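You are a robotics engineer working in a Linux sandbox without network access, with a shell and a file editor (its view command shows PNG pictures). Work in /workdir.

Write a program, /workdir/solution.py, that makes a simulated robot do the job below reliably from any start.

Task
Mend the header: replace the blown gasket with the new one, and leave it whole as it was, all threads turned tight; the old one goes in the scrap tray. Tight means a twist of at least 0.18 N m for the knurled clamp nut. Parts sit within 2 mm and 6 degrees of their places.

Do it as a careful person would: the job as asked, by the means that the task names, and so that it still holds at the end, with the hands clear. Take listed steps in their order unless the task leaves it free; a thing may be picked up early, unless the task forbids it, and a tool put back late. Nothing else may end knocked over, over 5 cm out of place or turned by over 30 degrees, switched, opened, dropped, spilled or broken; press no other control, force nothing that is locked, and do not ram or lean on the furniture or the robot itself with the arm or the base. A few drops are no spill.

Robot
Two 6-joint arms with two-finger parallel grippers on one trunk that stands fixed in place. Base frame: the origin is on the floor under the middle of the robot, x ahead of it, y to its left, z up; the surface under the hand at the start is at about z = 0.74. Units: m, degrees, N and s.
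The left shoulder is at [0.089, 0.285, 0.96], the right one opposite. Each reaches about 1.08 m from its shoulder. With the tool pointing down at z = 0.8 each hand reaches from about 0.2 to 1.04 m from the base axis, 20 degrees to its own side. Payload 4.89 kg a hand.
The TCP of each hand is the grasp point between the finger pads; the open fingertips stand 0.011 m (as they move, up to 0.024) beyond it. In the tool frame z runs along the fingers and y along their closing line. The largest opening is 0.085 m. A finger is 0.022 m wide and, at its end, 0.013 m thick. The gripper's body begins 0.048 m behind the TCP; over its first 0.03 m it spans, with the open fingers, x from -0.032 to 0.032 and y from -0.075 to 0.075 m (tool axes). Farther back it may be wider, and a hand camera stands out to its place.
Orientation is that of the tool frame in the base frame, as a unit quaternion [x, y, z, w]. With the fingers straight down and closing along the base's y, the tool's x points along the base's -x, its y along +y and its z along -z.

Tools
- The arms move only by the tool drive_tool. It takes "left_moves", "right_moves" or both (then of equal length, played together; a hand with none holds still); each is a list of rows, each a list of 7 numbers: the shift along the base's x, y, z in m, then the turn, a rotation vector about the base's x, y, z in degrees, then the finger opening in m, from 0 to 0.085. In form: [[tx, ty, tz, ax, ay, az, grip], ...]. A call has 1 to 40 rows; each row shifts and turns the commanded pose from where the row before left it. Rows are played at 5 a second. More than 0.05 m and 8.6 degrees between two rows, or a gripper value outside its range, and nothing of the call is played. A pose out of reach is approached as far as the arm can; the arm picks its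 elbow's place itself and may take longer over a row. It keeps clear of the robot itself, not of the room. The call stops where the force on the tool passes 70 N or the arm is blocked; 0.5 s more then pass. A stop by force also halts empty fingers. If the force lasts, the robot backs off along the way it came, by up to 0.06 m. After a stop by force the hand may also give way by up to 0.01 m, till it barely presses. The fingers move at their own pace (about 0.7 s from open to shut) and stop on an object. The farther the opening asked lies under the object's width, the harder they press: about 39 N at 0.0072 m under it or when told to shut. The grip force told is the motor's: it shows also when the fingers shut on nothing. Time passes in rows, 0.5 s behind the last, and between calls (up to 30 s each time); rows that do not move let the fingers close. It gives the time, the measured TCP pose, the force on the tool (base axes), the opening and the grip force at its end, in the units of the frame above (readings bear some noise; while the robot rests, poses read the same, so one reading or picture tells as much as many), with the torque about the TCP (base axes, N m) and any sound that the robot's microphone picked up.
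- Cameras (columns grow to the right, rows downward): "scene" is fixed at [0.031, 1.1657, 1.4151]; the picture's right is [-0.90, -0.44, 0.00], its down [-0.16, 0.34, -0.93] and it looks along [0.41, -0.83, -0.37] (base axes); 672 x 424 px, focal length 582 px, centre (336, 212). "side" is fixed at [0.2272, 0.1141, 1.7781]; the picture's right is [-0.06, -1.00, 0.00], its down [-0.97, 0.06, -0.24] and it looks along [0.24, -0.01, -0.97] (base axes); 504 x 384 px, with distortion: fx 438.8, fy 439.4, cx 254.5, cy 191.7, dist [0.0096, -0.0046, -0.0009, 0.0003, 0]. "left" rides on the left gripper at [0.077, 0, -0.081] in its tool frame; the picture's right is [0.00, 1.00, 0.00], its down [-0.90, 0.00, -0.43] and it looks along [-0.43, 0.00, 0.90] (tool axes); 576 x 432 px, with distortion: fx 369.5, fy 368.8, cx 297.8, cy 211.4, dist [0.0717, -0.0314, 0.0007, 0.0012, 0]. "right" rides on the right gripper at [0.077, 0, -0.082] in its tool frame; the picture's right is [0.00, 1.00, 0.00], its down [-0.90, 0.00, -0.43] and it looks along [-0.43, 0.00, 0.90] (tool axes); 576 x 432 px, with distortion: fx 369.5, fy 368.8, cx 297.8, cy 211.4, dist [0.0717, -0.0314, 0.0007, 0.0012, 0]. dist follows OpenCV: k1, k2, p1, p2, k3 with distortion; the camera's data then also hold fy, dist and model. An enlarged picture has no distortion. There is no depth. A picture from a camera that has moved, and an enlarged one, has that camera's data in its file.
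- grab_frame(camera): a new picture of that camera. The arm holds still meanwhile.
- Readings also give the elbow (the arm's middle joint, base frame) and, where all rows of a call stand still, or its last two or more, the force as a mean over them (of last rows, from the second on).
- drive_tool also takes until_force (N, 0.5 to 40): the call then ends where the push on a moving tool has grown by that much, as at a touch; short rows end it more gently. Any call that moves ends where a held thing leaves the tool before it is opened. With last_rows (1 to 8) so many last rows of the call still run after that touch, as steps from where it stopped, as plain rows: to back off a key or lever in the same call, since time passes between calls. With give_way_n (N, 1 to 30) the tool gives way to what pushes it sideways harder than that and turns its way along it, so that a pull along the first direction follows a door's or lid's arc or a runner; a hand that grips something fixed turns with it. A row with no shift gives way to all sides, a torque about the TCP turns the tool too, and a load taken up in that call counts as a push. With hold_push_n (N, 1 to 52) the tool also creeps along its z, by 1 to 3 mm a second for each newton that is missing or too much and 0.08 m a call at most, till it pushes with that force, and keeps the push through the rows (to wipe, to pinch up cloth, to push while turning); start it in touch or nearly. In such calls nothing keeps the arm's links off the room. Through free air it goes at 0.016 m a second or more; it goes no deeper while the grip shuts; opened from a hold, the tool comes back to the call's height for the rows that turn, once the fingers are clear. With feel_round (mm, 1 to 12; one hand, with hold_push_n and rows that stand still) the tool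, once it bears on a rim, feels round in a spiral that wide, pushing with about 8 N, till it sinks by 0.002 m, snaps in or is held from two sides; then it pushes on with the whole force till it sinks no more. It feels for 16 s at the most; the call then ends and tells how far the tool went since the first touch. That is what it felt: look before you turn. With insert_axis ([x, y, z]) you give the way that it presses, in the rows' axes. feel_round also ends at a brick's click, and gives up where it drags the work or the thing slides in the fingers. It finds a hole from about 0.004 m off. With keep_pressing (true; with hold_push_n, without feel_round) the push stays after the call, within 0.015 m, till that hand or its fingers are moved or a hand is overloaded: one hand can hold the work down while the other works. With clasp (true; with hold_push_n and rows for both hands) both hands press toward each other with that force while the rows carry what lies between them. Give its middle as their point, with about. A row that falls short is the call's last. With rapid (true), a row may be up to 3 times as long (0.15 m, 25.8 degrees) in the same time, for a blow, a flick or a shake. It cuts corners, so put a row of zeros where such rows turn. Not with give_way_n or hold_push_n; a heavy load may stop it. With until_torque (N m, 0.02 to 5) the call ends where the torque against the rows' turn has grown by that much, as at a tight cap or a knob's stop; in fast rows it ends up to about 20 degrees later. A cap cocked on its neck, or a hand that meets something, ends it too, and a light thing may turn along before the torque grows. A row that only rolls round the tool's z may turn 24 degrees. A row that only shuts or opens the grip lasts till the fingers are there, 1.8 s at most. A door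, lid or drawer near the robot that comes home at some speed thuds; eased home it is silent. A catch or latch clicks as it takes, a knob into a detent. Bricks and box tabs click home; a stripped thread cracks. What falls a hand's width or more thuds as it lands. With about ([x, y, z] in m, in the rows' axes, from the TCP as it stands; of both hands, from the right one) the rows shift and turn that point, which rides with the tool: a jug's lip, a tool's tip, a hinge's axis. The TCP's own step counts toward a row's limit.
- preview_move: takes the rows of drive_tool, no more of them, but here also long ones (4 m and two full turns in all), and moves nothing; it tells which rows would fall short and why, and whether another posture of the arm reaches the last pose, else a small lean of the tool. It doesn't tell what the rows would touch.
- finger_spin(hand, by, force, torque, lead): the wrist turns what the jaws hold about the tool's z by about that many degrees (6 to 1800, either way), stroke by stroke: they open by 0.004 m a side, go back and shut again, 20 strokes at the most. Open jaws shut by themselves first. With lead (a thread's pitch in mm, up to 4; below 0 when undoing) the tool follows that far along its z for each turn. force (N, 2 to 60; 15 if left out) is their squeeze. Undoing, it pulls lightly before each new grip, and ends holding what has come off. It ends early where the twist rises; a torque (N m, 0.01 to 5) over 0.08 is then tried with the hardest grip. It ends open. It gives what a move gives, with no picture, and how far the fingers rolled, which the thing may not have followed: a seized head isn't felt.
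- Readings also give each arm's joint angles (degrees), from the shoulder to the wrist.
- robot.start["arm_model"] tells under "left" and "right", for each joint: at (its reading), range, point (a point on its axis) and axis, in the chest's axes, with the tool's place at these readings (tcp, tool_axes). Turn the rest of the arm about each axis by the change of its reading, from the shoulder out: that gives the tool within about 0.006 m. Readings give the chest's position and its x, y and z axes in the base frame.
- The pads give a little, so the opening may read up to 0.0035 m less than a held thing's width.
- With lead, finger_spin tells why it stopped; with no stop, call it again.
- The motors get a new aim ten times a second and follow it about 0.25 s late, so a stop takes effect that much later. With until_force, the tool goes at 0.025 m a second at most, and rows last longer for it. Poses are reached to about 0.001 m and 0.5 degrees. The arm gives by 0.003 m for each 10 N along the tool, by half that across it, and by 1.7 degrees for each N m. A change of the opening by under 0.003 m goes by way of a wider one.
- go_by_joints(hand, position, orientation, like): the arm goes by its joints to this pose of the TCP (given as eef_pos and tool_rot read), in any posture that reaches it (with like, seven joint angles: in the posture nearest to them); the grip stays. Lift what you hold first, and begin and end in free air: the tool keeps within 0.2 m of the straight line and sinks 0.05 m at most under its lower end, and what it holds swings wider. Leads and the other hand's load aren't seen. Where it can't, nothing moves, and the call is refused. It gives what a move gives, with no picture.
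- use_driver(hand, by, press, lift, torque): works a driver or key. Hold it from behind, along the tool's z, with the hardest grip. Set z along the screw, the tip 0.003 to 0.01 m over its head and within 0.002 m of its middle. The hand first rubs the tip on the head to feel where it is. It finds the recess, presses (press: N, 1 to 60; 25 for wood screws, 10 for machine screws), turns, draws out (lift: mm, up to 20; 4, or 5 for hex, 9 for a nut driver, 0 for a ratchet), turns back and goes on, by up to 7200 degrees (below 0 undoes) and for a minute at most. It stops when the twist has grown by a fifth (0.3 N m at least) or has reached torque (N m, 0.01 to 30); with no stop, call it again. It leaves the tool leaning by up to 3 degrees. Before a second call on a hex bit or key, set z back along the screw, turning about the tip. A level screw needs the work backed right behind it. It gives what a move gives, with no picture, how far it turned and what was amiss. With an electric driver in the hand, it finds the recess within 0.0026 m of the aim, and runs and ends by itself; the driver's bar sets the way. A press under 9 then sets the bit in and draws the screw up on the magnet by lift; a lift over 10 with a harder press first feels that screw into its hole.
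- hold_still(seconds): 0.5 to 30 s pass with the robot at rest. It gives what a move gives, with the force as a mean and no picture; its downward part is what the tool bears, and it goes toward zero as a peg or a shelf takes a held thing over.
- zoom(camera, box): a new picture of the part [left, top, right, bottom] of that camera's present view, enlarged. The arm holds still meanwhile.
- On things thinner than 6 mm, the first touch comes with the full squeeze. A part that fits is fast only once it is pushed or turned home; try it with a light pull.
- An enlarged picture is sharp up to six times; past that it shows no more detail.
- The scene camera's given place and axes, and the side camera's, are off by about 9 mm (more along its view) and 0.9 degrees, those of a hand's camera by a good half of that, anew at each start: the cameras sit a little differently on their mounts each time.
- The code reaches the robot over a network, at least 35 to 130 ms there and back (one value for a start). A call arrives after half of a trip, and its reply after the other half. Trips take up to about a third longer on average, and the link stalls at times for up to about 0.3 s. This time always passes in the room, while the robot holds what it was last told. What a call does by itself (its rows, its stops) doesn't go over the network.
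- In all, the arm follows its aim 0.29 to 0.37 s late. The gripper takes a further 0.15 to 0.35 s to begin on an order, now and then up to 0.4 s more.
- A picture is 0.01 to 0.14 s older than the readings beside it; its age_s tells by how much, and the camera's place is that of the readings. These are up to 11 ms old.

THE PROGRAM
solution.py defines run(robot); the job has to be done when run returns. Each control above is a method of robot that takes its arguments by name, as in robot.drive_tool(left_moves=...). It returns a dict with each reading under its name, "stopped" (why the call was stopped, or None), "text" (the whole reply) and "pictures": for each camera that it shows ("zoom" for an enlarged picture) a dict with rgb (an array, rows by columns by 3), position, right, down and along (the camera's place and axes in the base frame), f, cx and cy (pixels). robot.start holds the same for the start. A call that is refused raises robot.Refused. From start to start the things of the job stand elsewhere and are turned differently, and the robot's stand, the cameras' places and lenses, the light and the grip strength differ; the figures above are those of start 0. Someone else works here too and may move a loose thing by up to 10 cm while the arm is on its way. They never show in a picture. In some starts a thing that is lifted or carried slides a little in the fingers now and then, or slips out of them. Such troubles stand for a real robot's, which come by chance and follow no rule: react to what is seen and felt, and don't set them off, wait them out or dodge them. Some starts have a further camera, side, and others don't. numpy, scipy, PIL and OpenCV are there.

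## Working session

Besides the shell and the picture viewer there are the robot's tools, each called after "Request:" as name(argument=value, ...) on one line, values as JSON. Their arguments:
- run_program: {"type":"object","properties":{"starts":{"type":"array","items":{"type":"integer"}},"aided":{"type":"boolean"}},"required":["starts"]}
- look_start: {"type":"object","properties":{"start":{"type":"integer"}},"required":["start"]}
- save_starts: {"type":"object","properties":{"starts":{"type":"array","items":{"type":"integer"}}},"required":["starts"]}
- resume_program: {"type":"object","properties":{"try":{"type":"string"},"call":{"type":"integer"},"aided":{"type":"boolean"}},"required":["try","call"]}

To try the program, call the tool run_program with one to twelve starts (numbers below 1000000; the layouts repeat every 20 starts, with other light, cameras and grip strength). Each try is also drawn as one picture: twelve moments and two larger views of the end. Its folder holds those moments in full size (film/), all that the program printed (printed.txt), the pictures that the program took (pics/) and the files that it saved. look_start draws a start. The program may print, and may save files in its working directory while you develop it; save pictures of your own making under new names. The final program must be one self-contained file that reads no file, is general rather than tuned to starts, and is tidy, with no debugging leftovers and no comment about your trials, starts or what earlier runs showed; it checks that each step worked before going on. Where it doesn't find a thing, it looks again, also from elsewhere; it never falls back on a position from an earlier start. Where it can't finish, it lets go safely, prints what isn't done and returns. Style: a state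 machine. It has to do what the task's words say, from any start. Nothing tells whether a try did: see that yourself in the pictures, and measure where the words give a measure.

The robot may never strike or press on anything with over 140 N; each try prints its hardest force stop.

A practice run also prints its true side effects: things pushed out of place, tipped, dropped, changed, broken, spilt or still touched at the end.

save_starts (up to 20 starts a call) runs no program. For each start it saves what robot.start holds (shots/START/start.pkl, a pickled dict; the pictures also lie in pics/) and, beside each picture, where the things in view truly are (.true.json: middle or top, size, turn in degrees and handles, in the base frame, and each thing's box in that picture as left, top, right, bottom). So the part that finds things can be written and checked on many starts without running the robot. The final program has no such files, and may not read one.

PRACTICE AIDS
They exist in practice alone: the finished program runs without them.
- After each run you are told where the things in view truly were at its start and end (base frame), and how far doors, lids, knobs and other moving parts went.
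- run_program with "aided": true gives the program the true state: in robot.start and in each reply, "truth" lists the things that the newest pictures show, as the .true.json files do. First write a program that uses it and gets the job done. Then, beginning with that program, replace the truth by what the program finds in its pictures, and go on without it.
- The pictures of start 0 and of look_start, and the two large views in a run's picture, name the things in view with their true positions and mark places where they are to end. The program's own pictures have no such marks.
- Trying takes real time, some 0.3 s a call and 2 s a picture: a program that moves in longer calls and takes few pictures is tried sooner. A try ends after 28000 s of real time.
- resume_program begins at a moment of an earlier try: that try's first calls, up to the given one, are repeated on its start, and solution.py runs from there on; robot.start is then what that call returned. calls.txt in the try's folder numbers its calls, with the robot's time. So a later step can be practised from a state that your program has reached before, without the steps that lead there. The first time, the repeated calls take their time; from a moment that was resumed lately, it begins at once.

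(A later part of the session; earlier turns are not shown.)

```bash
cd /workdir/dev; cat geo.py shapes.py see.py
```

```text
"""Mends the header: nuts, yoke and casting off, the blown gasket to the scrap tray, the new one on, all back and tight.

The left hand does the work and its camera all the looking. Things are found by fitting their outlines to pictures.
"""
from collections import namedtuple
from contextlib import suppress
from copy import copy
from itertools import chain, islice

import numpy as np
import cv2
from scipy import ndimage
from scipy.optimize import least_squares
from scipy.spatial.transform import Rotation as Rot

MM = 0.001
UP = np.array([0.0, 0.0, 1.0])
DOWN = Rot.from_quat([0, 1, 0, 0])


# ---------------------------------------------------------------- geometry

def turn(axis, degrees):
    return Rot.from_euler(axis, degrees, degrees=True)


def unit(v):
    return v / np.linalg.norm(v, axis=-1, keepdims=True)


class Pose:
    """A place and an orientation."""

    def __init__(self, p=(0, 0, 0), R=Rot.identity()):
        self.p, self.R = np.array(p, float), R

    def __mul__(self, other):
        return Pose(self.apply(other.p), self.R * other.R)

    def inv(self):
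        return Pose(-self.R.inv().apply(self.p), self.R.inv())

    def apply(self, points):
        return np.asarray(points) @ self.R.as_matrix().T + self.p

    def raised(self, dz):
        return Pose(self.p + UP * dz, self.R)

    def nudged(self, step, axes):
        """Shifted along and turned about these axes (mm, degrees)."""
        return Pose(self.p + axes.apply(step[:3]) * MM, Rot.from_rotvec(axes.apply(step[3:]), degrees=True) * self.R)

    def apart(self, other):
        return np.linalg.norm(self.p - other.p)

    def angle(self, other):
        return np.degrees((self.R * other.R.inv()).magnitude())

    @property
    def yaw(self):
        x = self.R.apply([1, 0, 0])
        return np.degrees(np.arctan2(x[1], x[0]))

    @property
    def tilt(self):
        return np.degrees(np.arccos(np.clip(self.R.apply(UP)[2], -1, 1)))


def outline(circles, spacing=2.0):
    """Evenly spaced points round the convex hull of circles (x, y, radius)."""
    angle = np.linspace(0, 2 * np.pi, 96, endpoint=False)
    points = np.vstack([[x, y] + r * np.c_[np.cos(angle), np.sin(angle)] for x, y, r in circles])
    hull = points[cv2.convexHull(points.astype(np.float32), returnPoints=False).ravel()]
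    hull = np.vstack([hull, hull[:1]])
    way = np.r_[0, np.cumsum(np.linalg.norm(np.diff(hull, axis=0), axis=1))]
    at = np.linspace(0, way[-1], max(20, int(way[-1] / spacing)), endpoint=False)
    return np.c_[np.interp(at, way, hull[:, 0]), np.interp(at, way, hull[:, 1])]


def rounded_box(a, b, r, x=0, y=0):
    return [(x + i * (a - r), y + j * (b - r), r) for i in (-1, 1) for j in (-1, 1)]


def ring(circles, z, spacing=2.0):
    """Rows of point, tangent and radius (none) along a level outline; drawn in mm, given in m."""
    xy = outline(circles, spacing)
    along = unit(np.roll(xy, -1, 0) - np.roll(xy, 1, 0))
    return np.c_[xy * MM, np.full(len(xy), z * MM), along, np.zeros((len(xy), 2))]


def flanks(line, radius):
    """The two outlines of a round rod that runs along a line."""
    return np.vstack([np.c_[line[:, :6], np.full(len(line), side * radius * MM)] for side in (-1, 1)])


class Prism:
    """An upright convex body: the hull of some circles between two heights (mm)."""

    def __init__(self, circles, low, high):
        self.circles, self.low, self.high = circles, low, high
        angle = np.linspace(0, 2 * np.pi, 24, endpoint=False)
        sides = np.c_[np.cos(angle), np.sin(angle)]
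        reach = np.max([sides @ [x, y] + r for x, y, r in circles], axis=0)
        self.normals = np.vstack([np.c_[sides, np.zeros(24)], UP, -UP])
        self.limits = np.r_[reach, high, -low] * MM

    def rims(self, spacing=2.0):
        return np.vstack([ring(self.circles, z, spacing) for z in (self.low, self.high)])

    def flanks(self):
        (x, y, radius), = self.circles
        return flanks(np.array([[x * MM, y * MM, z * MM, *UP] for z in np.arange(self.low + 1, self.high, 2)]), radius)

    def distance(self, points):
        return (points @ self.normals.T - self.limits).max(-1)

    def hides(self, points, eye, grown):
        """Which points lie in or behind the body, seen from the eye."""
        room = self.limits + grown - points @ self.normals.T
        rate = (eye - points) @ self.normals.T
        at = room / np.where(np.abs(rate) < 1e-9, 1e-9, rate)
        enter = np.where(rate < -1e-9, at, 0).max(-1)
        leave = np.where(rate >= -1e-9, at, 1).min(-1)
        return enter < leave


class Shape:
    """What a thing looks like: solid bodies, edges, and patches of known colour."""

    def __init__(self, bodies, edges, paint=(), period=180):
        self.bodies, self.edges, self.period = bodies, np.vstack(edges), period
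        self.points = np.vstack([body.rims(6) for body in bodies])[:, :3]
        self.size = np.linalg.norm(self.points, axis=1).max()
        self.paint = [(colour, points[:, :3]) for colour, points in paint]

    def bottom(self, pose):
        return pose.apply(self.points)[:, 2].min()

    def distance(self, points):
        return np.min([body.distance(points) for body in self.bodies], axis=0)

    def edges_from(self, eye):
        """Points and tangents of the edges that are in sight from there."""
        points, along, radius = np.split(self.edges, [3, 6], axis=1)
        across = np.cross(along, unit(eye - points))
        sine = np.linalg.norm(across, axis=1)
        points = points + radius * across / np.maximum(sine, 1e-6)[:, None]
        seen = (sine > 0.35) & ~self.hides(points, eye)
        return points[seen], along[seen]

    def hides(self, points, eye, grown=-0.7 * MM):
        return np.any([body.hides(points, eye, grown) for body in self.bodies], axis=0)


# ---------------------------------------------------------------- the things of the job
# Drawn in mm, with the origin in the middle of the underside and x along the line of the studs.

BENCH_Z = 0.74
STUDS = (-35, 35)
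SEAT, STUD_TOP, PITCH = 30 * MM, 90 * MM, 1.25 * MM


def lozenge(middle, end):
    return [(0, 0, middle)] + [(x, 0, end) for x in STUDS]


def holes(radius, *heights, at=STUDS):
    return [ring([(x, 0, radius)], z, 1.0) for x in at for z in heights]


def gasket_shape(colour):
    sheet = Prism(lozenge(22, 13), 0, 2)
    return Shape([sheet], [ring(sheet.circles, 2), *holes(4.4, 2), *holes(7.7, 2, at=[0])],
                 [(colour, ring(lozenge(17, 9), 2, 5))])


def loop(z):
    """The middle line of the casting's copper loop."""
    line = ring(rounded_box(9, 30, 9, y=42.5), z)
    return line[line[:, 1] > 30 * MM]


def casting_shape():
    flange, boss = Prism(lozenge(19.8, 10.8), 0.2, 8.7), Prism([(0, 0, 14)], 8.7, 31.7)
    tube = Prism(rounded_box(12, 33, 11, y=43), 17.5, 18.5)
    return Shape([flange, boss, tube], [flange.rims(), boss.rims(), boss.flanks(), flanks(loop(18), 3.3), *holes(4.8, 0.2, 8.7)],
                 [("copper", loop(18))], 360)


def yoke_shape():
    bar = Prism(rounded_box(45.9, 12, 3), 25, 33.6)
    legs = [Prism([(x, 0, 9)], 0, 25) for x in STUDS]
    return Shape([bar, *legs], [bar.rims(), *[ring(leg.circles, 0) for leg in legs], *[leg.flanks() for leg in legs],
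                                *holes(4.6, 0, 33.6)], [("blue", ring(rounded_box(43, 8, 2), 29.5, 5))])


def nut_shape():
    body, collar = Prism([(0, 0, 12.45)], 5, 16.1), Prism([(0, 0, 8)], 0, 5)
    return Shape([body, collar], [body.rims(1.5), body.flanks(), ring(collar.circles, 0, 1.5), collar.flanks(),
                                  *holes(4.5, 0, 16, at=[0])], [("brass", ring([(0, 0, 9.5)], 11))], 1)


def tray_shape():
    rim = rounded_box(69, 49, 7)
    walls = ([Prism(rounded_box(66, 1.5, 1, y=y), 0, 21.5) for y in (-47.5, 47.5)]
             + [Prism(rounded_box(1.5, 46, 1, x=x), 0, 21.5) for x in (-67.5, 67.5)])
    return Shape([Prism(rim, 0, 3), *walls], [ring(rim, 21.5, 4)],
                 [("red", ring(rounded_box(a, a - 20, 5), 22, 12)) for a in (64, 45)])


def base_shape():
    """The fixed part of the header: plate, seat, studs and feed pipe."""
    bodies = [Prism(rounded_box(75, 42, 1), 0, 10), Prism(lozenge(20, 11), 10, 29),
              *[Prism([(x, 0, 4)], 29, 90) for x in STUDS], Prism([(-30, 29, 5), (-100, 29, 5)], 0, 26)]
    return Shape(bodies, [bodies[0].rims()])


def header_shape():
    """The header when it is whole."""
    plate, bar = Prism(rounded_box(75, 42, 1), 0, 10), Prism(rounded_box(46, 12, 3), 66, 75)
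    nuts = [Prism([(x, 0, 12.4)], 75, 91) for x in STUDS]
    others = [Prism(lozenge(22, 13), 10, 41), Prism([(0, 0, 14)], 41, 66)] + [Prism([(x, 0, 9)], 41, 66) for x in STUDS]
    return Shape([plate, bar, *nuts, *others],
                 [ring(plate.circles, 10, 4), bar.rims(3), *[ring(nut.circles, 91, 1.5) for nut in nuts], *holes(4.5, 91)],
                 [("blue", ring(rounded_box(18, 8, 2), 75)), ("copper", loop(50))], 360)


def fingers(opening):
    """The two fingers and their knuckles, in the tool's frame."""
    side, tip = opening / MM / 2, fingertip(opening) / MM
    bodies = [Prism(rounded_box(a, b, 1, y=way * (side + b + gap)), low, high) for way in (-1, 1)
              for a, b, gap, low, high in ((11, 6.5, 0, -30, tip), (19, 22, 3, -70, tip - 48))]
    return Shape(bodies, [body.rims(8) for body in bodies])


def fingertip(opening):
    """How far the fingertips stand beyond the TCP."""
    return np.interp(opening, [0.026, 0.044, 0.056, 0.085], [23.7, 22, 19.6, 11]) * MM


def block(low, high, spacing):
    """Points that fill a box; drawn in mm, given in m."""
    sides = [np.linspace(a, b, int(np.ceil((b - a) / spacing)) + 1) for a, b in zip(low, high)]
    return np.stack(np.meshgrid(*sides), -1).reshape(-1, 3) * MM


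def finger_points(opening):
    side, tip = opening / MM / 2, fingertip(opening) / MM
    points = np.vstack([block((-11, side, z), (11, side + 13, z), 8) for z in (tip, tip - 15, tip - 30)])
    return np.vstack([points, points * [1, -1, 1]])


def hand_points(opening):
    """The knuckles, the gripper's body, the camera and the wrist, in the tool's frame."""
    side = opening / MM / 2 + 33
    return np.vstack([block((-15, -side, -22), (15, side, -22), 15), block((-32, -68, -78), (32, 68, -48), 22),
                      block((55, -22, -105), (100, 22, -66), 20), block((-40, -40, -280), (40, 40, -110), 40)])


HEADER, BASE = header_shape(), base_shape()
REST = Shape([Prism(rounded_box(46, 31, 1), 0, 8), Prism(rounded_box(24, 12, 1), 8, 17)], [ring(rounded_box(45, 30, 1), 8)])
REST_TOP, TRAY_FLOOR = 18 * MM, 4 * MM
PAD = 16 * MM  # how far beyond the TCP the pads take a part

# A kind of part: its shape; how high over its underside the TCP holds it; the opening before and in the grip;
# the height of its place on the header; the ways it can lie (roll, pitch, height over the bench);
# and the point by which it is turned up, with the fingers closing along its x, when it has fallen over.
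Kind = namedtuple("Kind", "shape hold wide tight seat lies handle")
FLAT = ((0, 0, 0), (0, 0, REST_TOP), (0, 0, SEAT))
NUT = Kind(nut_shape(), 28 * MM, 0.039, 0.016, 75 * MM, ((0, 0, 0), (50, 0, 0), (90, 0, 0), (180, 0, 0)), (0, 0, 10.5))
YOKE = Kind(yoke_shape(), 47.5 * MM, 0.04, 0.008, 41 * MM, ((0, 0, 0), (84, 0, 0), (180, 0, 0)), (35, 0, 5.5))
CASTING = Kind(casting_shape(), 47.5 * MM, 0.042, 0.014, 32 * MM,
               ((0, 0, 0), (104, -14, 0), (104, 14, 0), (180, 0, 0)), (0, 45, 18))
OLD_GASKET = Kind(gasket_shape("rust"), 15 * MM, 0.056, 0.036, SEAT, FLAT, None)
NEW_GASKET = Kind(gasket_shape("green"), 16 * MM, 0.056, 0.036, SEAT, FLAT, None)
TRAY = Kind(tray_shape(), None, None, None, None, FLAT[:1], None)


# ---------------------------------------------------------------- pictures

WOOD = np.array([0.26, -0.32])
# Each colour's log(red / green) and log(blue / green) as against the bench's, and how far they may stray.
COLOURS = {"wood": (0, 0, 0.1, 0.12), "green": (-0.68, 0.08, 0.25, 0.25), "blue": (-0.6, 0.78, 0.3, 0.3),
           "red": (0.7, 0.26, 0.45, 0.25), "copper": (0.32, -0.12, 0.2, 0.2), "brass": (-0.05, -0.27, 0.2, 0.17),
           "rust": (0.04, 0.21, 0.17, 0.13), "steel": (-0.26, 0.38, 0.14, 0.14)}
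FINE = (1.3, 0.8, 0.8)
Sighting = namedtuple("Sighting", "pose support")


def best_of(sightings):
    return max(filter(None, sightings), key=lambda seen: seen.support, default=None)


def sample(image, uv):
    uv = uv.astype(np.float32)
    return cv2.remap(image, uv[..., 0], uv[..., 1], cv2.INTER_LINEAR, borderMode=cv2.BORDER_REPLICATE)


def camera_pose(picture):
    axes = np.array([picture["right"], picture["down"], picture["along"]], float).T
    return Pose(picture["position"], Rot.from_matrix(axes))


def hidden(points, eye, screens):
    """Which points lie behind one of these things (shape and pose)."""
    backs = [(shape, pose.inv()) for shape, pose in screens]
    return np.any([shape.hides(back.apply(points), back.apply(eye), 0.7 * MM) for shape, back in backs], axis=0)


class View:
    """A picture of the hand camera, and the things known to stand in the way in it."""

    def __init__(self, picture, hand, opening, mount, wood):
        self.rgb, self.hand = np.ascontiguousarray(picture["rgb"]), hand
        self.lens = np.array([[picture["f"], 0, picture["cx"] - 0.5],
                              [0, picture.get("fy", picture["f"]), picture["cy"] - 0.5], [0, 0, 1.0]])
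        self.distortion = np.array(picture.get("dist", np.zeros(5)), float)
        smooth = cv2.GaussianBlur(self.rgb.astype(np.float32) / 255, (0, 0), 0.7)
        self.lab = cv2.cvtColor(smooth, cv2.COLOR_RGB2Lab) * np.float32([1, 1.5, 1.5])
        self.tint = np.log((smooth[..., ::2] + 0.02) / (smooth[..., 1:2] + 0.02))
        self.wood = wood
        self.screens = [(fingers(opening), hand)]
        self.set_mount(mount)

    def set_mount(self, mount):
        camera = self.hand * mount
        self.eye, self.axes = camera.p, camera.R.as_matrix()

    def project(self, points):
        q = (points - self.eye) @ self.axes
        x, y = np.moveaxis(np.clip(q[..., :2] / np.maximum(q[..., 2:], 1e-3), -1.2, 1.2), -1, 0)
        k1, k2, p1, p2, k3 = self.distortion
        r2 = x * x + y * y
        gain = 1 + r2 * (k1 + r2 * (k2 + r2 * k3))
        bent = np.stack([x * gain + 2 * p1 * x * y + p2 * (r2 + 2 * x * x),
                         y * gain + 2 * p2 * x * y + p1 * (r2 + 2 * y * y)], -1)
        return bent * self.lens.diagonal()[:2] + self.lens[:2, 2]

    def rays(self, pixels):
        """Lines of sight in the camera's own axes."""
        xy = cv2.undistortPoints(np.reshape(pixels, (-1, 1, 2)).astype(float), self.lens, self.distortion)[:, 0]
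        return np.c_[xy, np.ones(len(xy))]

    def inside(self, uv):
        return ((uv > 4) & (uv < np.array(self.rgb.shape[1::-1]) - 5)).all(-1)

    def behind(self, things):
        """The same picture, with these things (shape and pose) known to be in the way too."""
        view = copy(self)
        view.screens = self.screens + things
        return view

    def shows(self, points):
        return self.inside(self.project(points)) & ~hidden(points, self.eye, self.screens)

    def colour(self, name, points):
        """How well the picture has this colour at these points, from 0 to 1."""
        uv = self.project(points).reshape(-1, points.shape[-2], 2)
        stray = (sample(self.tint, uv) - self.wood - COLOURS[name][:2]) / COLOURS[name][2:]
        match = 1 / (1 + (stray ** 2).sum(-1) ** 3)
        if name == "brass":
            match = np.maximum(match, sample(self.lab, uv)[..., 0] > 78)
        return (match * self.inside(uv)).reshape(points.shape[:-1])

    def painted(self, shape, pose):
        """How well a thing in this pose has its colours."""
        seen = [(name, points[self.shows(pose.apply(points))]) for name, points in shape.paint]
        matches = [self.colour(name, pose.apply(points)) for name, points in seen if len(points) > 2]
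        return float(np.concatenate(matches).mean()) if matches else 0.0

    def edge_maps(self, grid):
        """For eight directions on a level grid, how clearly an edge runs that way."""
        uv = self.project(grid)
        gx, gy = [cv2.Sobel(sample(self.lab, uv), cv2.CV_32F, *order) / 4 for order in ((0, 1), (1, 0))]
        xx, xy, yy = (gx * gx).sum(-1), (gx * gy).sum(-1), (gy * gy).sum(-1)
        weight = (self.inside(uv) / (xx + yy + 1e-6) / (xx + yy + 7.0 ** 2)).astype(np.float32)
        ways = [(float(np.cos(a)), float(np.sin(a))) for a in np.arange(8) * np.pi / 8]
        return [cv2.GaussianBlur(cv2.dilate((s * s * xx - 2 * s * c * xy + c * c * yy) ** 2 * weight, np.ones((2, 2))), (3, 3), 0)
                for c, s in ways]

    def match_edges(self, shape, pose, reach):
        """Looks across each edge of a shape for the picture's nearest strong one.

        Gives the shape's points, their normals and the matches in the picture, and the matches' strengths (0 to 1).
        """
        points, tangents = shape.edges_from(pose.inv().apply(self.eye))
        seen = self.shows(pose.apply(points))
        if not seen.any():
            return np.zeros((0, 3)), np.zeros((0, 2)), np.zeros((0, 2)), np.zeros(0)
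        uv = self.project(pose.apply(points[seen]))
        along = unit(self.project(pose.apply(points[seen] + MM * tangents[seen])) - uv)
        normal = along[:, ::-1] * [1, -1]
        reach = max(1.5, reach * self.lens[0, 0] / np.linalg.norm(pose.p - self.eye))
        steps = np.arange(-int(2 * reach) - 3, int(2 * reach) + 4) / 2
        line = uv[:, None] + steps[:, None] * normal[:, None]
        profile = sum(sample(self.lab, line + aside * along[:, None]) for aside in (-1.2, 0, 1.2)) / 3
        slope = np.linalg.norm(profile[:, 4:] - profile[:, :-4], axis=-1)
        before, here, after, steps = slope[:, :-2], slope[:, 1:-1], slope[:, 2:], steps[3:-3]
        strength = here ** 2 / (here ** 2 + 4.0 ** 2) * ((here >= before) & (here > after))
        best = np.arange(len(uv)), (np.sqrt(here) * strength * np.exp(-(steps / reach) ** 2)).argmax(1)
        fine = (before - after)[best] / np.minimum((before - 2 * here + after)[best], -1e-6) / 4
        return points[seen], normal, uv + (steps[best[1]] + np.clip(fine, -0.25, 0.25))[:, None] * normal, strength[best]


def calibrate(views, mount):
    """How the camera really sits on the hand, from features seen in several pictures; and how many agree."""
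    sift = cv2.SIFT_create(1500, contrastThreshold=0.008, enable_precise_upscale=True)
    found = [sift.detectAndCompute(cv2.cvtColor(view.rgb, cv2.COLOR_RGB2GRAY), None) for view in views]
    rays = [view.rays([point.pt for point in points]) for view, (points, _) in zip(views, found)]
    pairs = []
    for i in range(len(views)):
        for j in range(i):
            alike = [a for a, b in cv2.BFMatcher().knnMatch(found[i][1], found[j][1], k=2) if a.distance < 0.7 * b.distance]
            if len(alike) > 8 and np.linalg.norm(views[i].eye - views[j].eye) > 0.01:
                pairs.append((views[i], views[j], rays[i][[m.queryIdx for m in alike]], rays[j][[m.trainIdx for m in alike]]))

    def misses(step):
        for view in views:
            view.set_mount(mount.nudged(step, mount.R))
        out = []
        for one, other, a, b in pairs:
            base = other.eye - one.eye
            line_a, line_b = np.cross(b @ other.axes.T, base) @ one.axes, np.cross(base, a @ one.axes.T) @ other.axes
            out.append((a * line_a).sum(1) / np.hypot(np.hypot(*line_a.T[:2]), np.hypot(*line_b.T[:2])))
        return np.concatenate(out) * views[0].lens[0, 0]

    step = np.zeros(6)
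    for pixels in (8, 3, 1, 0.4):
        step = least_squares(misses, step, loss="cauchy", f_scale=pixels, x_scale=[1, 1, 1, 0.2, 0.2, 0.2]).x
    return mount.nudged(step, mount.R), int((np.abs(misses(step)) < 1).sum())


def fit(views, shape, start, freedom, reaches=(3, 3, 2, 2, *FINE), axes=Rot.identity()):
    """Fits a shape's edges to pictures; freedom is how far the pose may be off along and about the axes (mm, degrees).

    Gives the pose and the share of the edges that the pictures bear out.
    """
    step, freedom = np.zeros(6), np.maximum(freedom, 1e-3)
    for reach in reaches:
        pose = start.nudged(step, axes)
        nearby = [start.nudged(step + 0.01 * way, axes) for way in np.eye(6)]
        rows = []
        for view in views:
            points, normal, found, strength = view.match_edges(shape, pose, reach * MM)
            size = np.linalg.norm(pose.p - view.eye) / view.lens[0, 0] / MM
            miss, *moved = [((found - view.project(at.apply(points))) * normal).sum(1) * size for at in (pose, *nearby)]
            rows.append(np.c_[miss, (miss - np.array(moved)).T / 0.01, strength, np.full(len(miss), size)])
        rows = np.vstack(rows)
        if len(rows) < 0.15 * len(shape.edges):
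            return Sighting(start, 0.0)
        miss, J, strength, size = rows[:, 0], rows[:, 1:7], rows[:, 7], rows[:, 8]
        change = np.zeros(6)
        for _ in range(4):
            weight = strength / (1 + ((miss - J @ change) / (0.35 * reach)) ** 2)
            change = np.linalg.solve((J.T * weight) @ J + np.diag(4 / freedom ** 2), (J.T * weight) @ miss - 4 * step / freedom ** 2)
        step = step + change
    borne_out = np.abs(miss - J @ change) < np.maximum(0.6, size)
    return Sighting(start.nudged(step, axes), float(np.mean(strength * borne_out)))


def sweep(view, shape, lying, half, count=3):
    """The likeliest poses of a thing that lies as given, but turned anyhow and up to half (m) away."""
    cell = max(1.5 * MM, half / 150)
    n, pad = int(half / cell), int(shape.size / cell) + 4
    steps = np.arange(-n - pad, n + pad + 1) * cell
    ground = np.stack(np.meshgrid(steps, steps, [0], indexing="ij"), -1)[:, :, 0] + lying.p
    maps = {}

    def layer(z, kind):
        level = round(z / 0.004)
        key = level, kind if kind in COLOURS else None
        if key not in maps:
            grid = ground + UP * level * 0.004
            maps[key] = view.colour(kind, grid).astype(np.float32) if key[1] else view.edge_maps(grid)
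        return maps[key] if key[1] else maps[key][kind]

    edges = np.hstack(shape.edges_from(lying.R.inv().apply(UP)))
    edges = edges[::1 + len(edges) // 130]
    paint = [(name, point) for name, points in shape.paint for point in points]
    paint = paint[::1 + len(paint) // 30]
    best, best_yaw = np.zeros((2, 2 * n + 1, 2 * n + 1), np.float32)
    for yaw in np.arange(0, shape.period if lying.tilt % 180 < 1 else 360, np.degrees(min(0.3, 2.5 * cell / shape.size))):
        R = turn("z", yaw) * lying.R
        along = R.apply(edges[:, 3:])
        ways = np.round(np.arctan2(along[:, 1], along[:, 0]) * 8 / np.pi).astype(int) % 8
        score = np.ones_like(best)
        for kinds, points, floor in ((ways.tolist(), edges[:, :3], 0), ([name for name, _ in paint], [p for _, p in paint], 0.3)):
            total = np.zeros_like(best)
            for kind, (x, y, z) in zip(kinds, R.apply(points)):
                i, j = pad + round(x / cell), pad + round(y / cell)
                total += layer(z, kind)[i:i + 2 * n + 1, j:j + 2 * n + 1]
            score *= floor + total / len(kinds)
        best_yaw[score > best] = yaw
        best = np.maximum(best, score)
    peaks = np.argwhere(best == ndimage.maximum_filter(best, int(0.03 / cell)))
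    peaks = peaks[np.argsort(-best[tuple(peaks.T)])[:count]]
    return [Pose(ground[i + pad, j + pad], turn("z", best_yaw[i, j]) * lying.R) for i, j in peaks if best[i, j] > 0.15]


def track(view, shape, expected, freedom, axes=Rot.identity()):
    """Fits a shape near where it is expected, starting afresh from all round while that fits better."""
    ways = np.diag(freedom)[np.greater(freedom, 2)]
    seen = fit([view], shape, expected, freedom, axes=axes)
    for _ in range(4):
        other = best_of(fit([view], shape, seen.pose.nudged(size * way, axes), freedom, (3, 2, 1.3, 0.8), axes)
                        for size in (0.6, -0.6, 1.4, -1.4) for way in ways if seen.support < 0.8)
        if not other or other.support < seen.support + 0.02:
            break
        seen = other
    return fit([view], shape, seen.pose, freedom, FINE, axes)
```

```bash
cd /workdir/dev; cat motion.py bench.py
```

```text
# ---------------------------------------------------------------- the arm

class Trouble(Exception):
    """The job cannot be carried on."""


class Slipped(Exception):
    """What the hand held has left it."""


def hand_rotation(yaw, lean=0.0):
    """Fingers down, turned about the vertical and leant about their closing line."""
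    return turn("z", yaw) * turn("y", lean) * DOWN


def lean_for(way):
    """The lean at which this direction, given in the tool's axes, points up."""
    return np.degrees(np.arctan2(way[0], -way[2]))


def upright(hand):
    """The same pose of the hand without its lean."""
    x, y, _ = hand.R.apply([0, 1, 0])
    return Pose(hand.p, hand_rotation(np.degrees(np.arctan2(-x, y))))


class Chain:
    """Kinematics of one arm, to know beforehand what it reaches."""

    def __init__(self, start, hand):
        model = start["arm_model"][hand]
        axes, origin = np.array(start["chest axes"], float), np.array(start["chest position"])
        self.used = [i for i, (low, high) in enumerate(model["range"]) if high > low]
        self.at = np.radians(model["at"])[self.used]
        self.range = np.array(model["range"])[self.used]
        self.point = origin + np.array(model["point"])[self.used] @ axes
        self.axis = np.array(model["axis"])[self.used] @ axes
        self.tcp = origin + np.array(model["tcp"]) @ axes
        self.frame = (np.array(model["tool_axes"]) @ axes).T

    def forward(self, q):
        """The tool's place and axes, and the joints' places and axes."""
        R, t, points, axes = np.eye(3), np.zeros(3), [], []
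        turns = Rot.from_rotvec(self.axis * (q - self.at)[:, None]).as_matrix()
        for point, axis, joint in zip(self.point, self.axis, turns):
            points.append(R @ point + t)
            axes.append(R @ axis)
            t, R = t + R @ (point - joint @ point), R @ joint
        p = R @ self.tcp + t
        return p, R @ self.frame, np.array(points), np.array(axes)

    def solve(self, pose, margin=8.0):
        """Joint angles for a pose, or None if it is not reached with some margin and the wrist high enough."""
        q = self.at.copy()
        for _ in range(30):
            at, frame, points, axes = self.forward(q)
            miss = np.r_[pose.p - at, Rot.from_matrix(pose.R.as_matrix() @ frame.T).as_rotvec()]
            if np.abs(miss).max() < 1e-3:
                q = np.degrees(q)
                q[-1] = (q[-1] + 180) % 360 - 180
                inside = (q > self.range[:, 0] + margin) & (q < self.range[:, 1] - margin)
                return q if inside.all() and points[:-1, 2].min() > BENCH_Z + 0.135 else None
            J = np.hstack([np.cross(axes, at - points), axes]).T
            step = np.linalg.solve(J.T @ J + 1e-4 * np.eye(len(q)), J.T @ miss)
            q += step * min(1, 0.3 / max(np.abs(step[:-1]).max(), 1e-9))
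        return None

    def heading(self, q):
        """The hand's turn about the vertical, not wrapped round."""
        return q[0] * self.axis[0, 2] + q[-1] * self.axis[-1, 2]


class Arm:
    """One arm: keeps track of the commanded pose (aim) and moves to absolute ones."""

    def __init__(self, robot, hand):
        self.robot, self.hand = robot, hand
        self.chain = Chain(robot.start, hand)
        self.reply = robot.start
        self.grip = min(0.085, self.read("opening"))
        self.aim = self.pose
        self.loaded = False

    def read(self, name):
        return self.reply[f"{self.hand}_{name}"]

    @property
    def pose(self):
        return Pose(self.read("eef_pos"), Rot.from_quat(self.read("tool_rot")))

    @property
    def joints(self):
        return np.array(self.read("joint angles"))[self.chain.used]

    @property
    def holding(self):
        return self.read("grasp_force") > 8 and self.read("opening") > self.grip + 0.003

    def reaches(self, pose):
        return self.chain.solve(pose) is not None

    def drive(self, rows, **options):
        """Plays rows; returns why they were stopped, or None."""
        rows = np.array(rows, float)
        self.grip = rows[-1, 6]
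        for first in range(0, len(rows), 40):
            part, start = rows[first:first + 40], self.aim
            self.reply = self.robot.drive_tool(**{f"{self.hand}_moves": part.tolist()}, **options)
            stopped, way, R = self.reply["stopped"], part[:, :3].sum(0), start.R
            for row in part:
                R = Rot.from_rotvec(row[3:6], degrees=True) * R
            self.aim = Pose(start.p + way, R)
            if not stopped and ("short by" in self.reply["text"] or np.linalg.norm(self.aim.p - self.pose.p) > 0.012):
                stopped = "fell short"
            if stopped and "row's line" in stopped and way.any() and np.abs(part[:, 3:6]).sum() < 0.5:
                self.aim = Pose(start.p + way * np.dot(self.pose.p - start.p, way) / np.dot(way, way), start.R)
            elif stopped:
                self.aim = self.pose
            if self.loaded and not self.holding:
                raise Slipped
            if stopped:
                return stopped
        return None

    def still(self, grip=None):
        return [[0, 0, 0, 0, 0, 0, self.grip if grip is None else grip]]

    def move(self, goal, step=0.04, rest=0, **options):
        """A straight move; the wrist turns the way that stays within its range."""
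        way, yaw, tilt = goal.p - self.aim.p, 0.0, (self.aim.R.inv() * goal.R).as_rotvec()
        if np.linalg.norm(tilt) > 0.1:
            q = self.chain.solve(goal, 0)
            if q is None:
                return "out of reach"
            yaw = self.chain.heading(q) - self.chain.heading(self.joints)
            tilt = (self.aim.R.inv() * turn("z", -yaw) * goal.R).as_rotvec()
        n = int(np.ceil(max(1, np.linalg.norm(way) / step, (abs(yaw) + np.degrees(np.linalg.norm(tilt))) / 8)))
        turned = [turn("z", yaw * i / n) * self.aim.R * Rot.from_rotvec(tilt * i / n) for i in range(n + 1)]
        rows = [[*way / n, *(b * a.inv()).as_rotvec(degrees=True), self.grip] for a, b in zip(turned, turned[1:])]
        return self.drive(rows + self.still() * rest, **options)

    def go(self, goal, step=0.04, rest=0):
        """A move through free air."""
        stopped = self.move(goal, step, rest)
        if stopped:
            raise Trouble(f"a move was stopped ({stopped})")

    def feel(self, z, force, step=0.002):
        """Goes up or down to a height; true if it met something on the way."""
        return bool(self.move(self.aim.raised(z - self.aim.p[2]), step, until_force=force))

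    def settle(self, point, level=False):
        """Takes out what the joints' friction leaves of a move; if level, sideways only."""
        for _ in range(3):
            miss = (point - self.pose.p) * [1, 1, not level]
            if np.linalg.norm(miss) < 0.0006:
                break
            self.drive([[*0.7 * miss, 0, 0, 0, self.grip]])

    def roll(self, degrees, lead=0.0, grip=None, pace=23.5):
        """Rows that turn the hand about the vertical, following a thread of this lead."""
        n = int(np.ceil(max(1, abs(degrees) / pace)))
        return [[0, 0, lead * degrees / 360 / n, 0, 0, degrees / n, self.grip if grip is None else grip]] * n

    def wrist_room(self, sense):
        """Degrees that the wrist can still turn about the vertical in this sense."""
        way = sense * self.chain.axis[-1, 2]
        return abs(self.chain.range[-1][int(way > 0)]) - 8 - way * self.joints[-1]

    def open(self, opening):
        self.loaded = False
        self.drive(self.still(opening))

    def shut(self, opening):
        """Shuts the fingers; true if they hold something."""
        self.drive(self.still(opening))
        return self.holding

    def tighten(self, torque):
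        """Turns the nut between the fingers on; true if its twist rose to the torque."""
        self.reply = self.robot.finger_spin(hand=self.hand, by=200, lead=PITCH / MM, torque=torque)
        self.aim, self.grip = self.pose, min(0.085, self.read("opening"))
        return "torque asked" in (self.reply["stopped"] or "")


# ---------------------------------------------------------------- the bench

def clearance(points, things):
    """How far each point is from the nearest of these things (shape and pose), up to 3 cm."""
    room = np.full(points.shape[:-1], 0.03)
    for shape, pose in things:
        near = np.linalg.norm(points - pose.p, axis=-1) < shape.size + 0.03
        room[near] = np.minimum(room[near], shape.distance(pose.inv().apply(points[near])))
    return room


class Bench:
    """A map of the bare wood round the header; all else counts as rising steeply from its rim."""

    CELL, HALF = 0.005, 90

    def __init__(self, centre, views, standing):
        self.corner = centre - np.array([1, 1, 0]) * self.CELL * self.HALF
        steps = np.arange(2 * self.HALF + 1) * self.CELL
        self.grid = np.stack(np.meshgrid(steps, steps, [0], indexing="ij"), -1)[:, :, 0] + self.corner
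        bare, other = np.zeros((2, len(steps), len(steps)), bool)
        for view in views:
            seen, wood = view.behind(standing).shows(self.grid), view.colour("wood", self.grid) > 0.2
            bare |= seen & wood
            other |= seen & ~wood
        under = clearance(self.grid, standing) < 0.012
        patches, _ = ndimage.label(ndimage.binary_opening(ndimage.binary_closing(bare & ~other | under), iterations=2))
        self.open = patches == patches[self.HALF, self.HALF]
        self.beyond = (ndimage.distance_transform_edt(~self.open) - ndimage.distance_transform_edt(self.open)) * self.CELL
        self.blocked = []

    def beyond_rim(self, points):
        """How far points are outside the bare wood; below zero over it."""
        i, j, _ = np.moveaxis(np.clip(np.round((points - self.corner) / self.CELL).astype(int), 0, 2 * self.HALF), -1, 0)
        return self.beyond[i, j]

    def room(self, points, standing):
        """How far a set of points keeps from everything but the bare wood."""
        beyond, height = self.beyond_rim(points), points[..., 2] - self.corner[2]
        rim = np.maximum(-beyond, (height - 0.015 - 1.5 * beyond) / 1.8)
        return np.minimum(rim, clearance(points, standing + self.blocked)).min(-1)

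    def spots(self, points, yaws, standing):
        """Poses on the bench at which a set of points has room, the best first."""
        inland = ndimage.distance_transform_edt(ndimage.binary_fill_holes(self.open)) * self.CELL
        places, inland = self.grid[::2, ::2].reshape(-1, 3), inland[::2, ::2].ravel()
        remote = 0.03 * np.linalg.norm(places - self.grid[self.HALF, self.HALF], axis=1) - 0.1 * np.minimum(inland, 0.08)
        bare = self.room(places[:, None], standing) > 0.015
        places, remote, found = places[bare], remote[bare], []
        for rank, yaw in enumerate(yaws):
            room = self.room(places[:, None] + turn("z", yaw).apply(points), standing)
            cost = remote - np.minimum(room, 0.02) + 0.002 * rank / len(yaws)
            found += [(cost[i], i, yaw) for i in np.flatnonzero(room > 0.006)]
        return (Pose(places[i], turn("z", yaw)) for _, i, yaw in sorted(found))
```

```bash
cd /workdir/dev; sed -n 1,300p job.py
```

```text
# ---------------------------------------------------------------- the job

TRAVEL = 0.15
TIGHT = 0.3
LEANS = (0, 10, -10, 15, -15, 20, -20, 25, -25)
TURN_FROM, TURN_TO = -18, 60
FINGER_ROOM = Shape([Prism(rounded_box(11, 34, 2), 0, 20)], [ring(rounded_box(11, 34, 2), 20)])


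class Part:
    """A loose thing: its place on the header, where it was last seen, and where it is to wait."""

    def __init__(self, name, kind, place=None, pose=None):
        self.name, self.kind, self.shape = name, kind, kind.shape
        self.place, self.pose, self.spot = place, pose, None

    def alike(self, pose):
        """The poses that look the same as this one."""
        return [pose * Pose(R=turn("z", angle)) for angle in range(0, 360, max(30, self.shape.period))]

    def on_studs(self):
        off = self.place.inv() * self.pose
        half = self.shape.period / 2
        return (np.hypot(*off.p[:2]) < 0.003 and (half < 1 or abs((off.yaw + half) % (2 * half) - half) < 5)
                and -0.003 < off.p[2] < STUD_TOP - self.kind.seat and off.tilt < 25)

    def gap(self):
        """How high over its place on the header it is."""
        return self.pose.p[2] - self.place.p[2]

    def fallen(self):
        return self.kind.handle is not None and self.pose.tilt > 25

    def rising(self):
        """Which of its own axes has to come up next, when it has fallen over."""
        return [0, 1, 0] if self.pose.tilt > 135 else UP


class Job:
    """A state machine: each state is a method that returns the next one."""

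    def __init__(self, robot):
        self.robot, self.arm = robot, Arm(robot, "left")
        self.mount = self.arm.pose.inv() * camera_pose(robot.start["pictures"]["left"])
        self.wood, self.header, self.bench = WOOD, None, None
        self.views, self.parts, self.steps, self.bad_grips = [], [], [], []
        self.old = self.tray = self.rest = None
        self.part = self.goal = self.held = None
        self.tries = 0

    def run(self):
        state = self.find_header
        try:
            while state:
                try:
                    state = state()
                except Slipped:
                    state = self.recover
        except (Trouble, self.robot.Refused) as trouble:
            self.give_up(trouble)

    def count_try(self, failure, limit=24):
        self.tries += 1
        if self.tries > limit:
            raise Trouble(failure)

    @property
    def level(self):
        """The height of the bench."""
        return self.header.p[2]

    def standing(self, without=None):
        """The shapes and poses of what is known to stand on the bench."""
        things = [(BASE, self.header)] + [(REST, self.rest)] * bool(self.rest)
        return things + [(part.shape, self.arm.pose * self.held if self.held and part is self.part else part.pose)
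                         for part in self.parts if part is not without and part.pose]

    # ---- looking

    def look(self):
        picture = self.robot.grab_frame(camera=self.arm.hand)["pictures"][self.arm.hand]
        return View(picture, self.arm.pose, self.arm.read("opening"), self.mount, self.wood)

    def look_at(self, point, distance, yaw=0, lean=0):
        """A picture with the fingers pointing at a place; leant outward if the arm needs that."""
        axis = unit(np.cross(point - self.arm.chain.point[0], UP))
        for outward in range(0, 50, 5):
            R = Rot.from_rotvec(axis * outward, degrees=True) * hand_rotation(yaw, lean)
            pose = Pose(point - R.apply([0, 0, distance]), R)
            if self.arm.reaches(pose):
                self.arm.go(pose, rest=2)
                break
        return self.look()

    def overviews(self):
        """Pictures from high up of the bench round the header, one after the other."""
        for dx, dy, lean in ((-0.17, -0.02, 20), (-0.17, -0.22, 20), (-0.13, -0.12, 5),
                             (-0.17, 0.15, 20), (-0.02, -0.1, 20), (-0.02, 0.08, 20), (-0.3, -0.1, 20)):
            yield self.look_at(self.header.p + [dx, dy, 0], 0.33, lean=lean)

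    def confirm(self, view, part, guess, freedom=(4, 4, 3, 2, 2, 4)):
        """A sighting of the part, if the picture shows it near this pose."""
        view = view.behind([thing for thing in self.standing(part) if thing[0] is not REST])
        seen = fit([view], part.shape, guess, freedom)
        sunk = self.level - part.shape.bottom(seen.pose)
        if sunk > -0.003 and seen.support > 0.3:
            sight = seen.pose.p - view.eye
            seen = fit([view], part.shape, Pose(seen.pose.p + sight * sunk / sight[2], seen.pose.R), (2, 2, 0, 0, 0, 2), FINE)
        twin = any(other is not part and other.kind is part.kind and other.pose.apart(seen.pose) < 0.02 for other in self.parts)
        astray = self.bench and self.bench.beyond_rim(seen.pose.p) > 0.03
        return seen if seen.support > 0.5 and view.painted(part.shape, seen.pose) > 0.4 and not twin and not astray else None

    def guesses(self, view, part):
        """Poses worth trying for a part: on the studs, and on the bench in each way that it can lie."""
        if self.bench and part.place:
            yield from (part.place.raised(height) for height in np.arange(0, STUD_TOP - part.kind.seat, 0.006))
        axis, height = view.axes[:, 2], view.eye[2] - self.level
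        for roll, pitch, z in part.kind.lies:
            lying = Pose(view.eye - axis * height / axis[2], turn("xy", (roll, pitch)))
            yield from sweep(view, part.shape, lying.raised(self.level + z - part.shape.bottom(lying)), 0.9 * height)

    def spot(self, view, part):
        """The best sighting of the part in a picture, if there is one."""
        seen = part.pose and self.confirm(view, part, part.pose)
        if seen and seen.support > 0.7:
            return seen
        return best_of([seen, *(self.confirm(view, part, guess) for guess in self.guesses(view, part))])

    def search(self, part, *views):
        """Finds a part in these pictures, or else from higher up."""
        for pictures in chain([views], ([view] for view in self.overviews())):
            seen = best_of(self.spot(view, part) for view in pictures)
            if seen:
                part.pose = min(part.alike(seen.pose), key=(part.pose or self.header).angle)
                if part.kind is NEW_GASKET and abs(part.pose.p[2] - self.level - REST_TOP) < 0.005:
                    self.rest = Pose([*part.pose.p[:2], self.level], turn("z", part.pose.yaw))
                return
        raise Trouble(f"the {part.name} is nowhere to be seen")

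    def see_hold(self):
        """Measures how the part lies in the fingers now."""
        hand = self.arm.pose
        pose, support = track(self.look(), self.part.shape, hand * self.held, (6, 1, 6, 2, 6, 4), hand.R)
        if support > 0.5:
            self.held = hand.inv() * pose
        self.part.pose = hand * self.held
        return support > 0.5

    # ---- choosing poses

    def aloft(self, hand):
        """This pose of the hand at a height at which it and its load clear the studs."""
        below = -self.part.shape.bottom(Pose(R=hand.R) * self.held) if self.held else 0
        return hand.raised(self.level + max(TRAVEL, STUD_TOP + 0.012 + below) - hand.p[2])

    def best_hand(self, choices):
        """Of some poses of the hand, each with a cost: the one in reach with room round it, upright, and the least turn."""
        standing, opening, rated = self.standing(self.part), self.part.kind.wide, []
        for cost, hand in choices:
            q = self.arm.chain.solve(self.aloft(hand))
            if q is not None and self.arm.reaches(hand):
                for points, wanted, weight in ((finger_points(opening), 8, 0.2), (hand_points(opening), 20, 0.07)):
                    cost += weight * max(0, wanted - self.bench.room(hand.apply(points), standing) / MM) ** 2
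                rated.append((cost + 0.5 * (180 - hand.tilt) + 0.01 * abs(q[-1] - self.arm.joints[-1]), len(rated), hand))
        if not rated:
            raise Trouble(f"the hand cannot reach where it must for the {self.part.name}")
        return min(rated)[2]

    def grip_at(self, point, yaw, lean):
        """The hand's pose that has the ends of its pads at a point, or as near as the bench allows."""
        R = hand_rotation(yaw, lean)
        hand = Pose(point - R.apply([0, 0, PAD]), R)
        return hand.raised(max(0, self.level + 0.0014 - hand.apply(finger_points(self.part.kind.wide))[:, 2].min()))

    def upright_grips(self, pose):
        kind = self.part.kind
        for lean in LEANS:
            for angle in range(0, 360, 30 if kind is NUT else 180):
                point = pose.apply(UP * (kind.hold - PAD)) + UP * 0.008 * abs(np.sin(np.radians(lean)))
                yield 0, self.grip_at(point, pose.yaw + angle, lean)

    def fallen_grips(self, pose):
        """The grips by which a fallen part can be turned up, and dearer ones that only serve to carry it."""
        for same in self.part.alike(pose):
            x, y, _ = -same.R.apply(self.part.rising())
            point, yaw = same.apply(np.multiply(self.part.kind.handle, MM)), np.degrees(np.arctan2(y, x))
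            yield 0, self.grip_at(point, yaw, TURN_FROM)
            for angle, lean in ((0, 0), (0, 15), (180, 0), (180, 15), (180, -15)):
                yield 30, self.grip_at(point, yaw + angle, lean)

    def best_grip(self):
        """The best pose of the hand for gripping the part; one that hides it or has failed before comes last."""
        part, choices = self.part, []
        for cost, hand in (self.fallen_grips if part.fallen() else self.upright_grips)(part.pose):
            unseen = hidden(part.pose.apply(part.shape.points[::5]), (hand * self.mount).p, self.standing(part)).mean()
            failed = sum(bad.apart(hand) < 0.006 and bad.angle(hand) < 20 for bad in self.bad_grips)
            choices.append((cost + 15 * unseen + 8 * failed, hand))
        return self.best_hand(choices)

    def hand_for(self, pose):
        """The best pose of the hand that puts the held part so; turned end for end only if need be."""
        return self.best_hand((8 * (i > 0 and self.part.kind is not NUT), same * self.held.inv())
                              for i, same in enumerate(self.part.alike(pose)))

    def make_room(self, part, lying, hands, yaws=(0, 45, -45, 90, -90, 135, -135, 180)):
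        """How to shift and turn a part and some poses of the hand, given round the header's foot, to where all have room."""
        kept = [(shape, other.spot) for other in self.parts if other.spot and other is not part for shape in (other.shape, FINGER_ROOM)]
        whole = np.vstack([finger_points(part.kind.wide), hand_points(part.kind.wide)])
        points = np.vstack([lying.apply(part.shape.points[::2]), *[hand.apply(whole) for hand in hands]]) - self.header.p
        for spot in self.bench.spots(points, yaws, self.standing(part if self.held else None) + kept):
            shift = spot * Pose(-self.header.p)
            if np.hypot(*spot.p[:2]) > 0.27 and all(self.arm.reaches((shift * hand).raised(z)) for hand in hands for z in (0, TRAVEL)):
                return shift
        raise Trouble(f"there is no room on the bench for the {part.name}")

    # ---- moving

    def rise(self):
        if self.arm.aim.p[2] < self.aloft(self.arm.aim).p[2] - 0.003:
            self.arm.go(self.aloft(self.arm.aim), 0.02, rest=1)

    def travel(self, hand):
        """Goes, high enough, to straight above a pose of the hand."""
        self.rise()
        self.arm.go(self.aloft(hand), 0.03, rest=2)

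    def come_down(self, hand, free):
        """Comes down to a pose from above, feeling its way for the last stretch; true if it got about there."""
        if self.arm.aim.p[2] > hand.p[2] + free:
            self.arm.go(hand.raised(free), 0.02)
        self.arm.feel(hand.p[2], 6, 0.004)
        return self.arm.pose.p[2] < hand.p[2] + 0.0055

    def set_down(self, hand):
        """Lowers the held part till it touches; true if that was not long before this pose of the hand."""
        self.arm.go(hand.raised(0.05), 0.02)
        if not self.arm.feel(hand.p[2] + 0.006, 5, 0.004):
            self.arm.feel(hand.p[2] - 0.005, 4, 0.0015)
        return self.arm.pose.p[2] < hand.p[2] + 0.004

    def slide_to(self, z):
        """Takes the held part straight up or down, easing it where it binds; true if it got there."""
        for _ in range(4):
            if not self.arm.feel(z, 12, 0.005):
                return True
            back = np.sign(self.arm.aim.p[2] - z) * 0.002
            self.arm.drive([[*way, self.arm.grip] for way in ([0, 0, back, 0, 0, 0], [0, 0, 0, 0.7, 0.7, 0],
                                                             [0, 0, 0, -1.4, -1.4, 0], [0, 0, 0, 0.7, 0.7, 0])])
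        return False

    def take_hold(self):
        if not self.arm.shut(self.part.kind.tight):
            self.arm.open(self.part.kind.wide)
            return False
        self.arm.loaded = True
        self.held = self.arm.pose.inv() * self.part.pose
        return True

    def let_go(self):
        """Opens the fingers and takes the hand up; one that leans far is drawn back first, and set upright."""
        self.part.pose, self.held = self.arm.pose * self.held, None
        self.arm.open(self.part.kind.wide)
        if self.arm.aim.tilt < 145:
            self.arm.go(self.arm.aim * Pose([0, 0, -0.04]), 0.01)
            self.rise()
            self.arm.go(upright(self.arm.aim))
        self.rise()

    # ---- states: getting to know the bench

    def find_header(self):
        other = Arm(self.robot, "right")
        other.move(Pose([0.45, -0.5, 1.1], other.aim.R))
        self.arm.reply = other.reply
        for x, y in ((0.45, 0.1), (0.65, 0.1), (0.3, 0.1), (0.5, 0.4), (0.5, -0.15)):
            view = self.look_at(np.array([x, y, BENCH_Z]), 0.41)
            for guess in sweep(view, HEADER, Pose([x + 0.12, y, BENCH_Z]), 0.45):
                pose, support = fit([view], HEADER, guess, (10, 10, 8, 0, 0, 8), (5, 4, 3, 2, 1.5))
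                if support > 0.5 and view.painted(HEADER, pose) > 0.5:
                    self.header = Pose([*pose.p[:2], BENCH_Z], pose.R)
                    return self.measure_header
        raise Trouble("the header is nowhere to be seen")

    def measure_header(self):
        """Looks at the header from all round: that tells how the camera sits, and then where the studs are."""
        self.views = list(islice(self.overviews(), 3))
        stands = ((0.17, 0, 0), (0.11, 0, -25), (0.12, 0, 18), (0.11, -60, 0), (0.1, 45, 0), (0.12, 90, -25), (0.1, 90, 0))
        close = [self.look_at(self.header.p + UP * 0.06, *stand) for stand in stands]
        self.views += close
        self.mount, agreeing = calibrate(self.views, self.mount)
        tints = close[0].tint.reshape(-1, 2)
        self.wood = np.median(tints[np.linalg.norm(tints - WOOD, axis=1) < 0.15], axis=0)
        for view in self.views:
            view.wood = self.wood
        guess = best_of(fit(close, HEADER, pose, (6, 6, 6, 0, 0, 5), (5, 4, 3))
                        for pose in sweep(close[0], HEADER, self.header, 0.04, 1) + [self.header])
        self.header, support = fit(close, HEADER, guess.pose, (5, 5, 5, 0, 0, 5))
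        if agreeing > 300 and support > 0.5:
```

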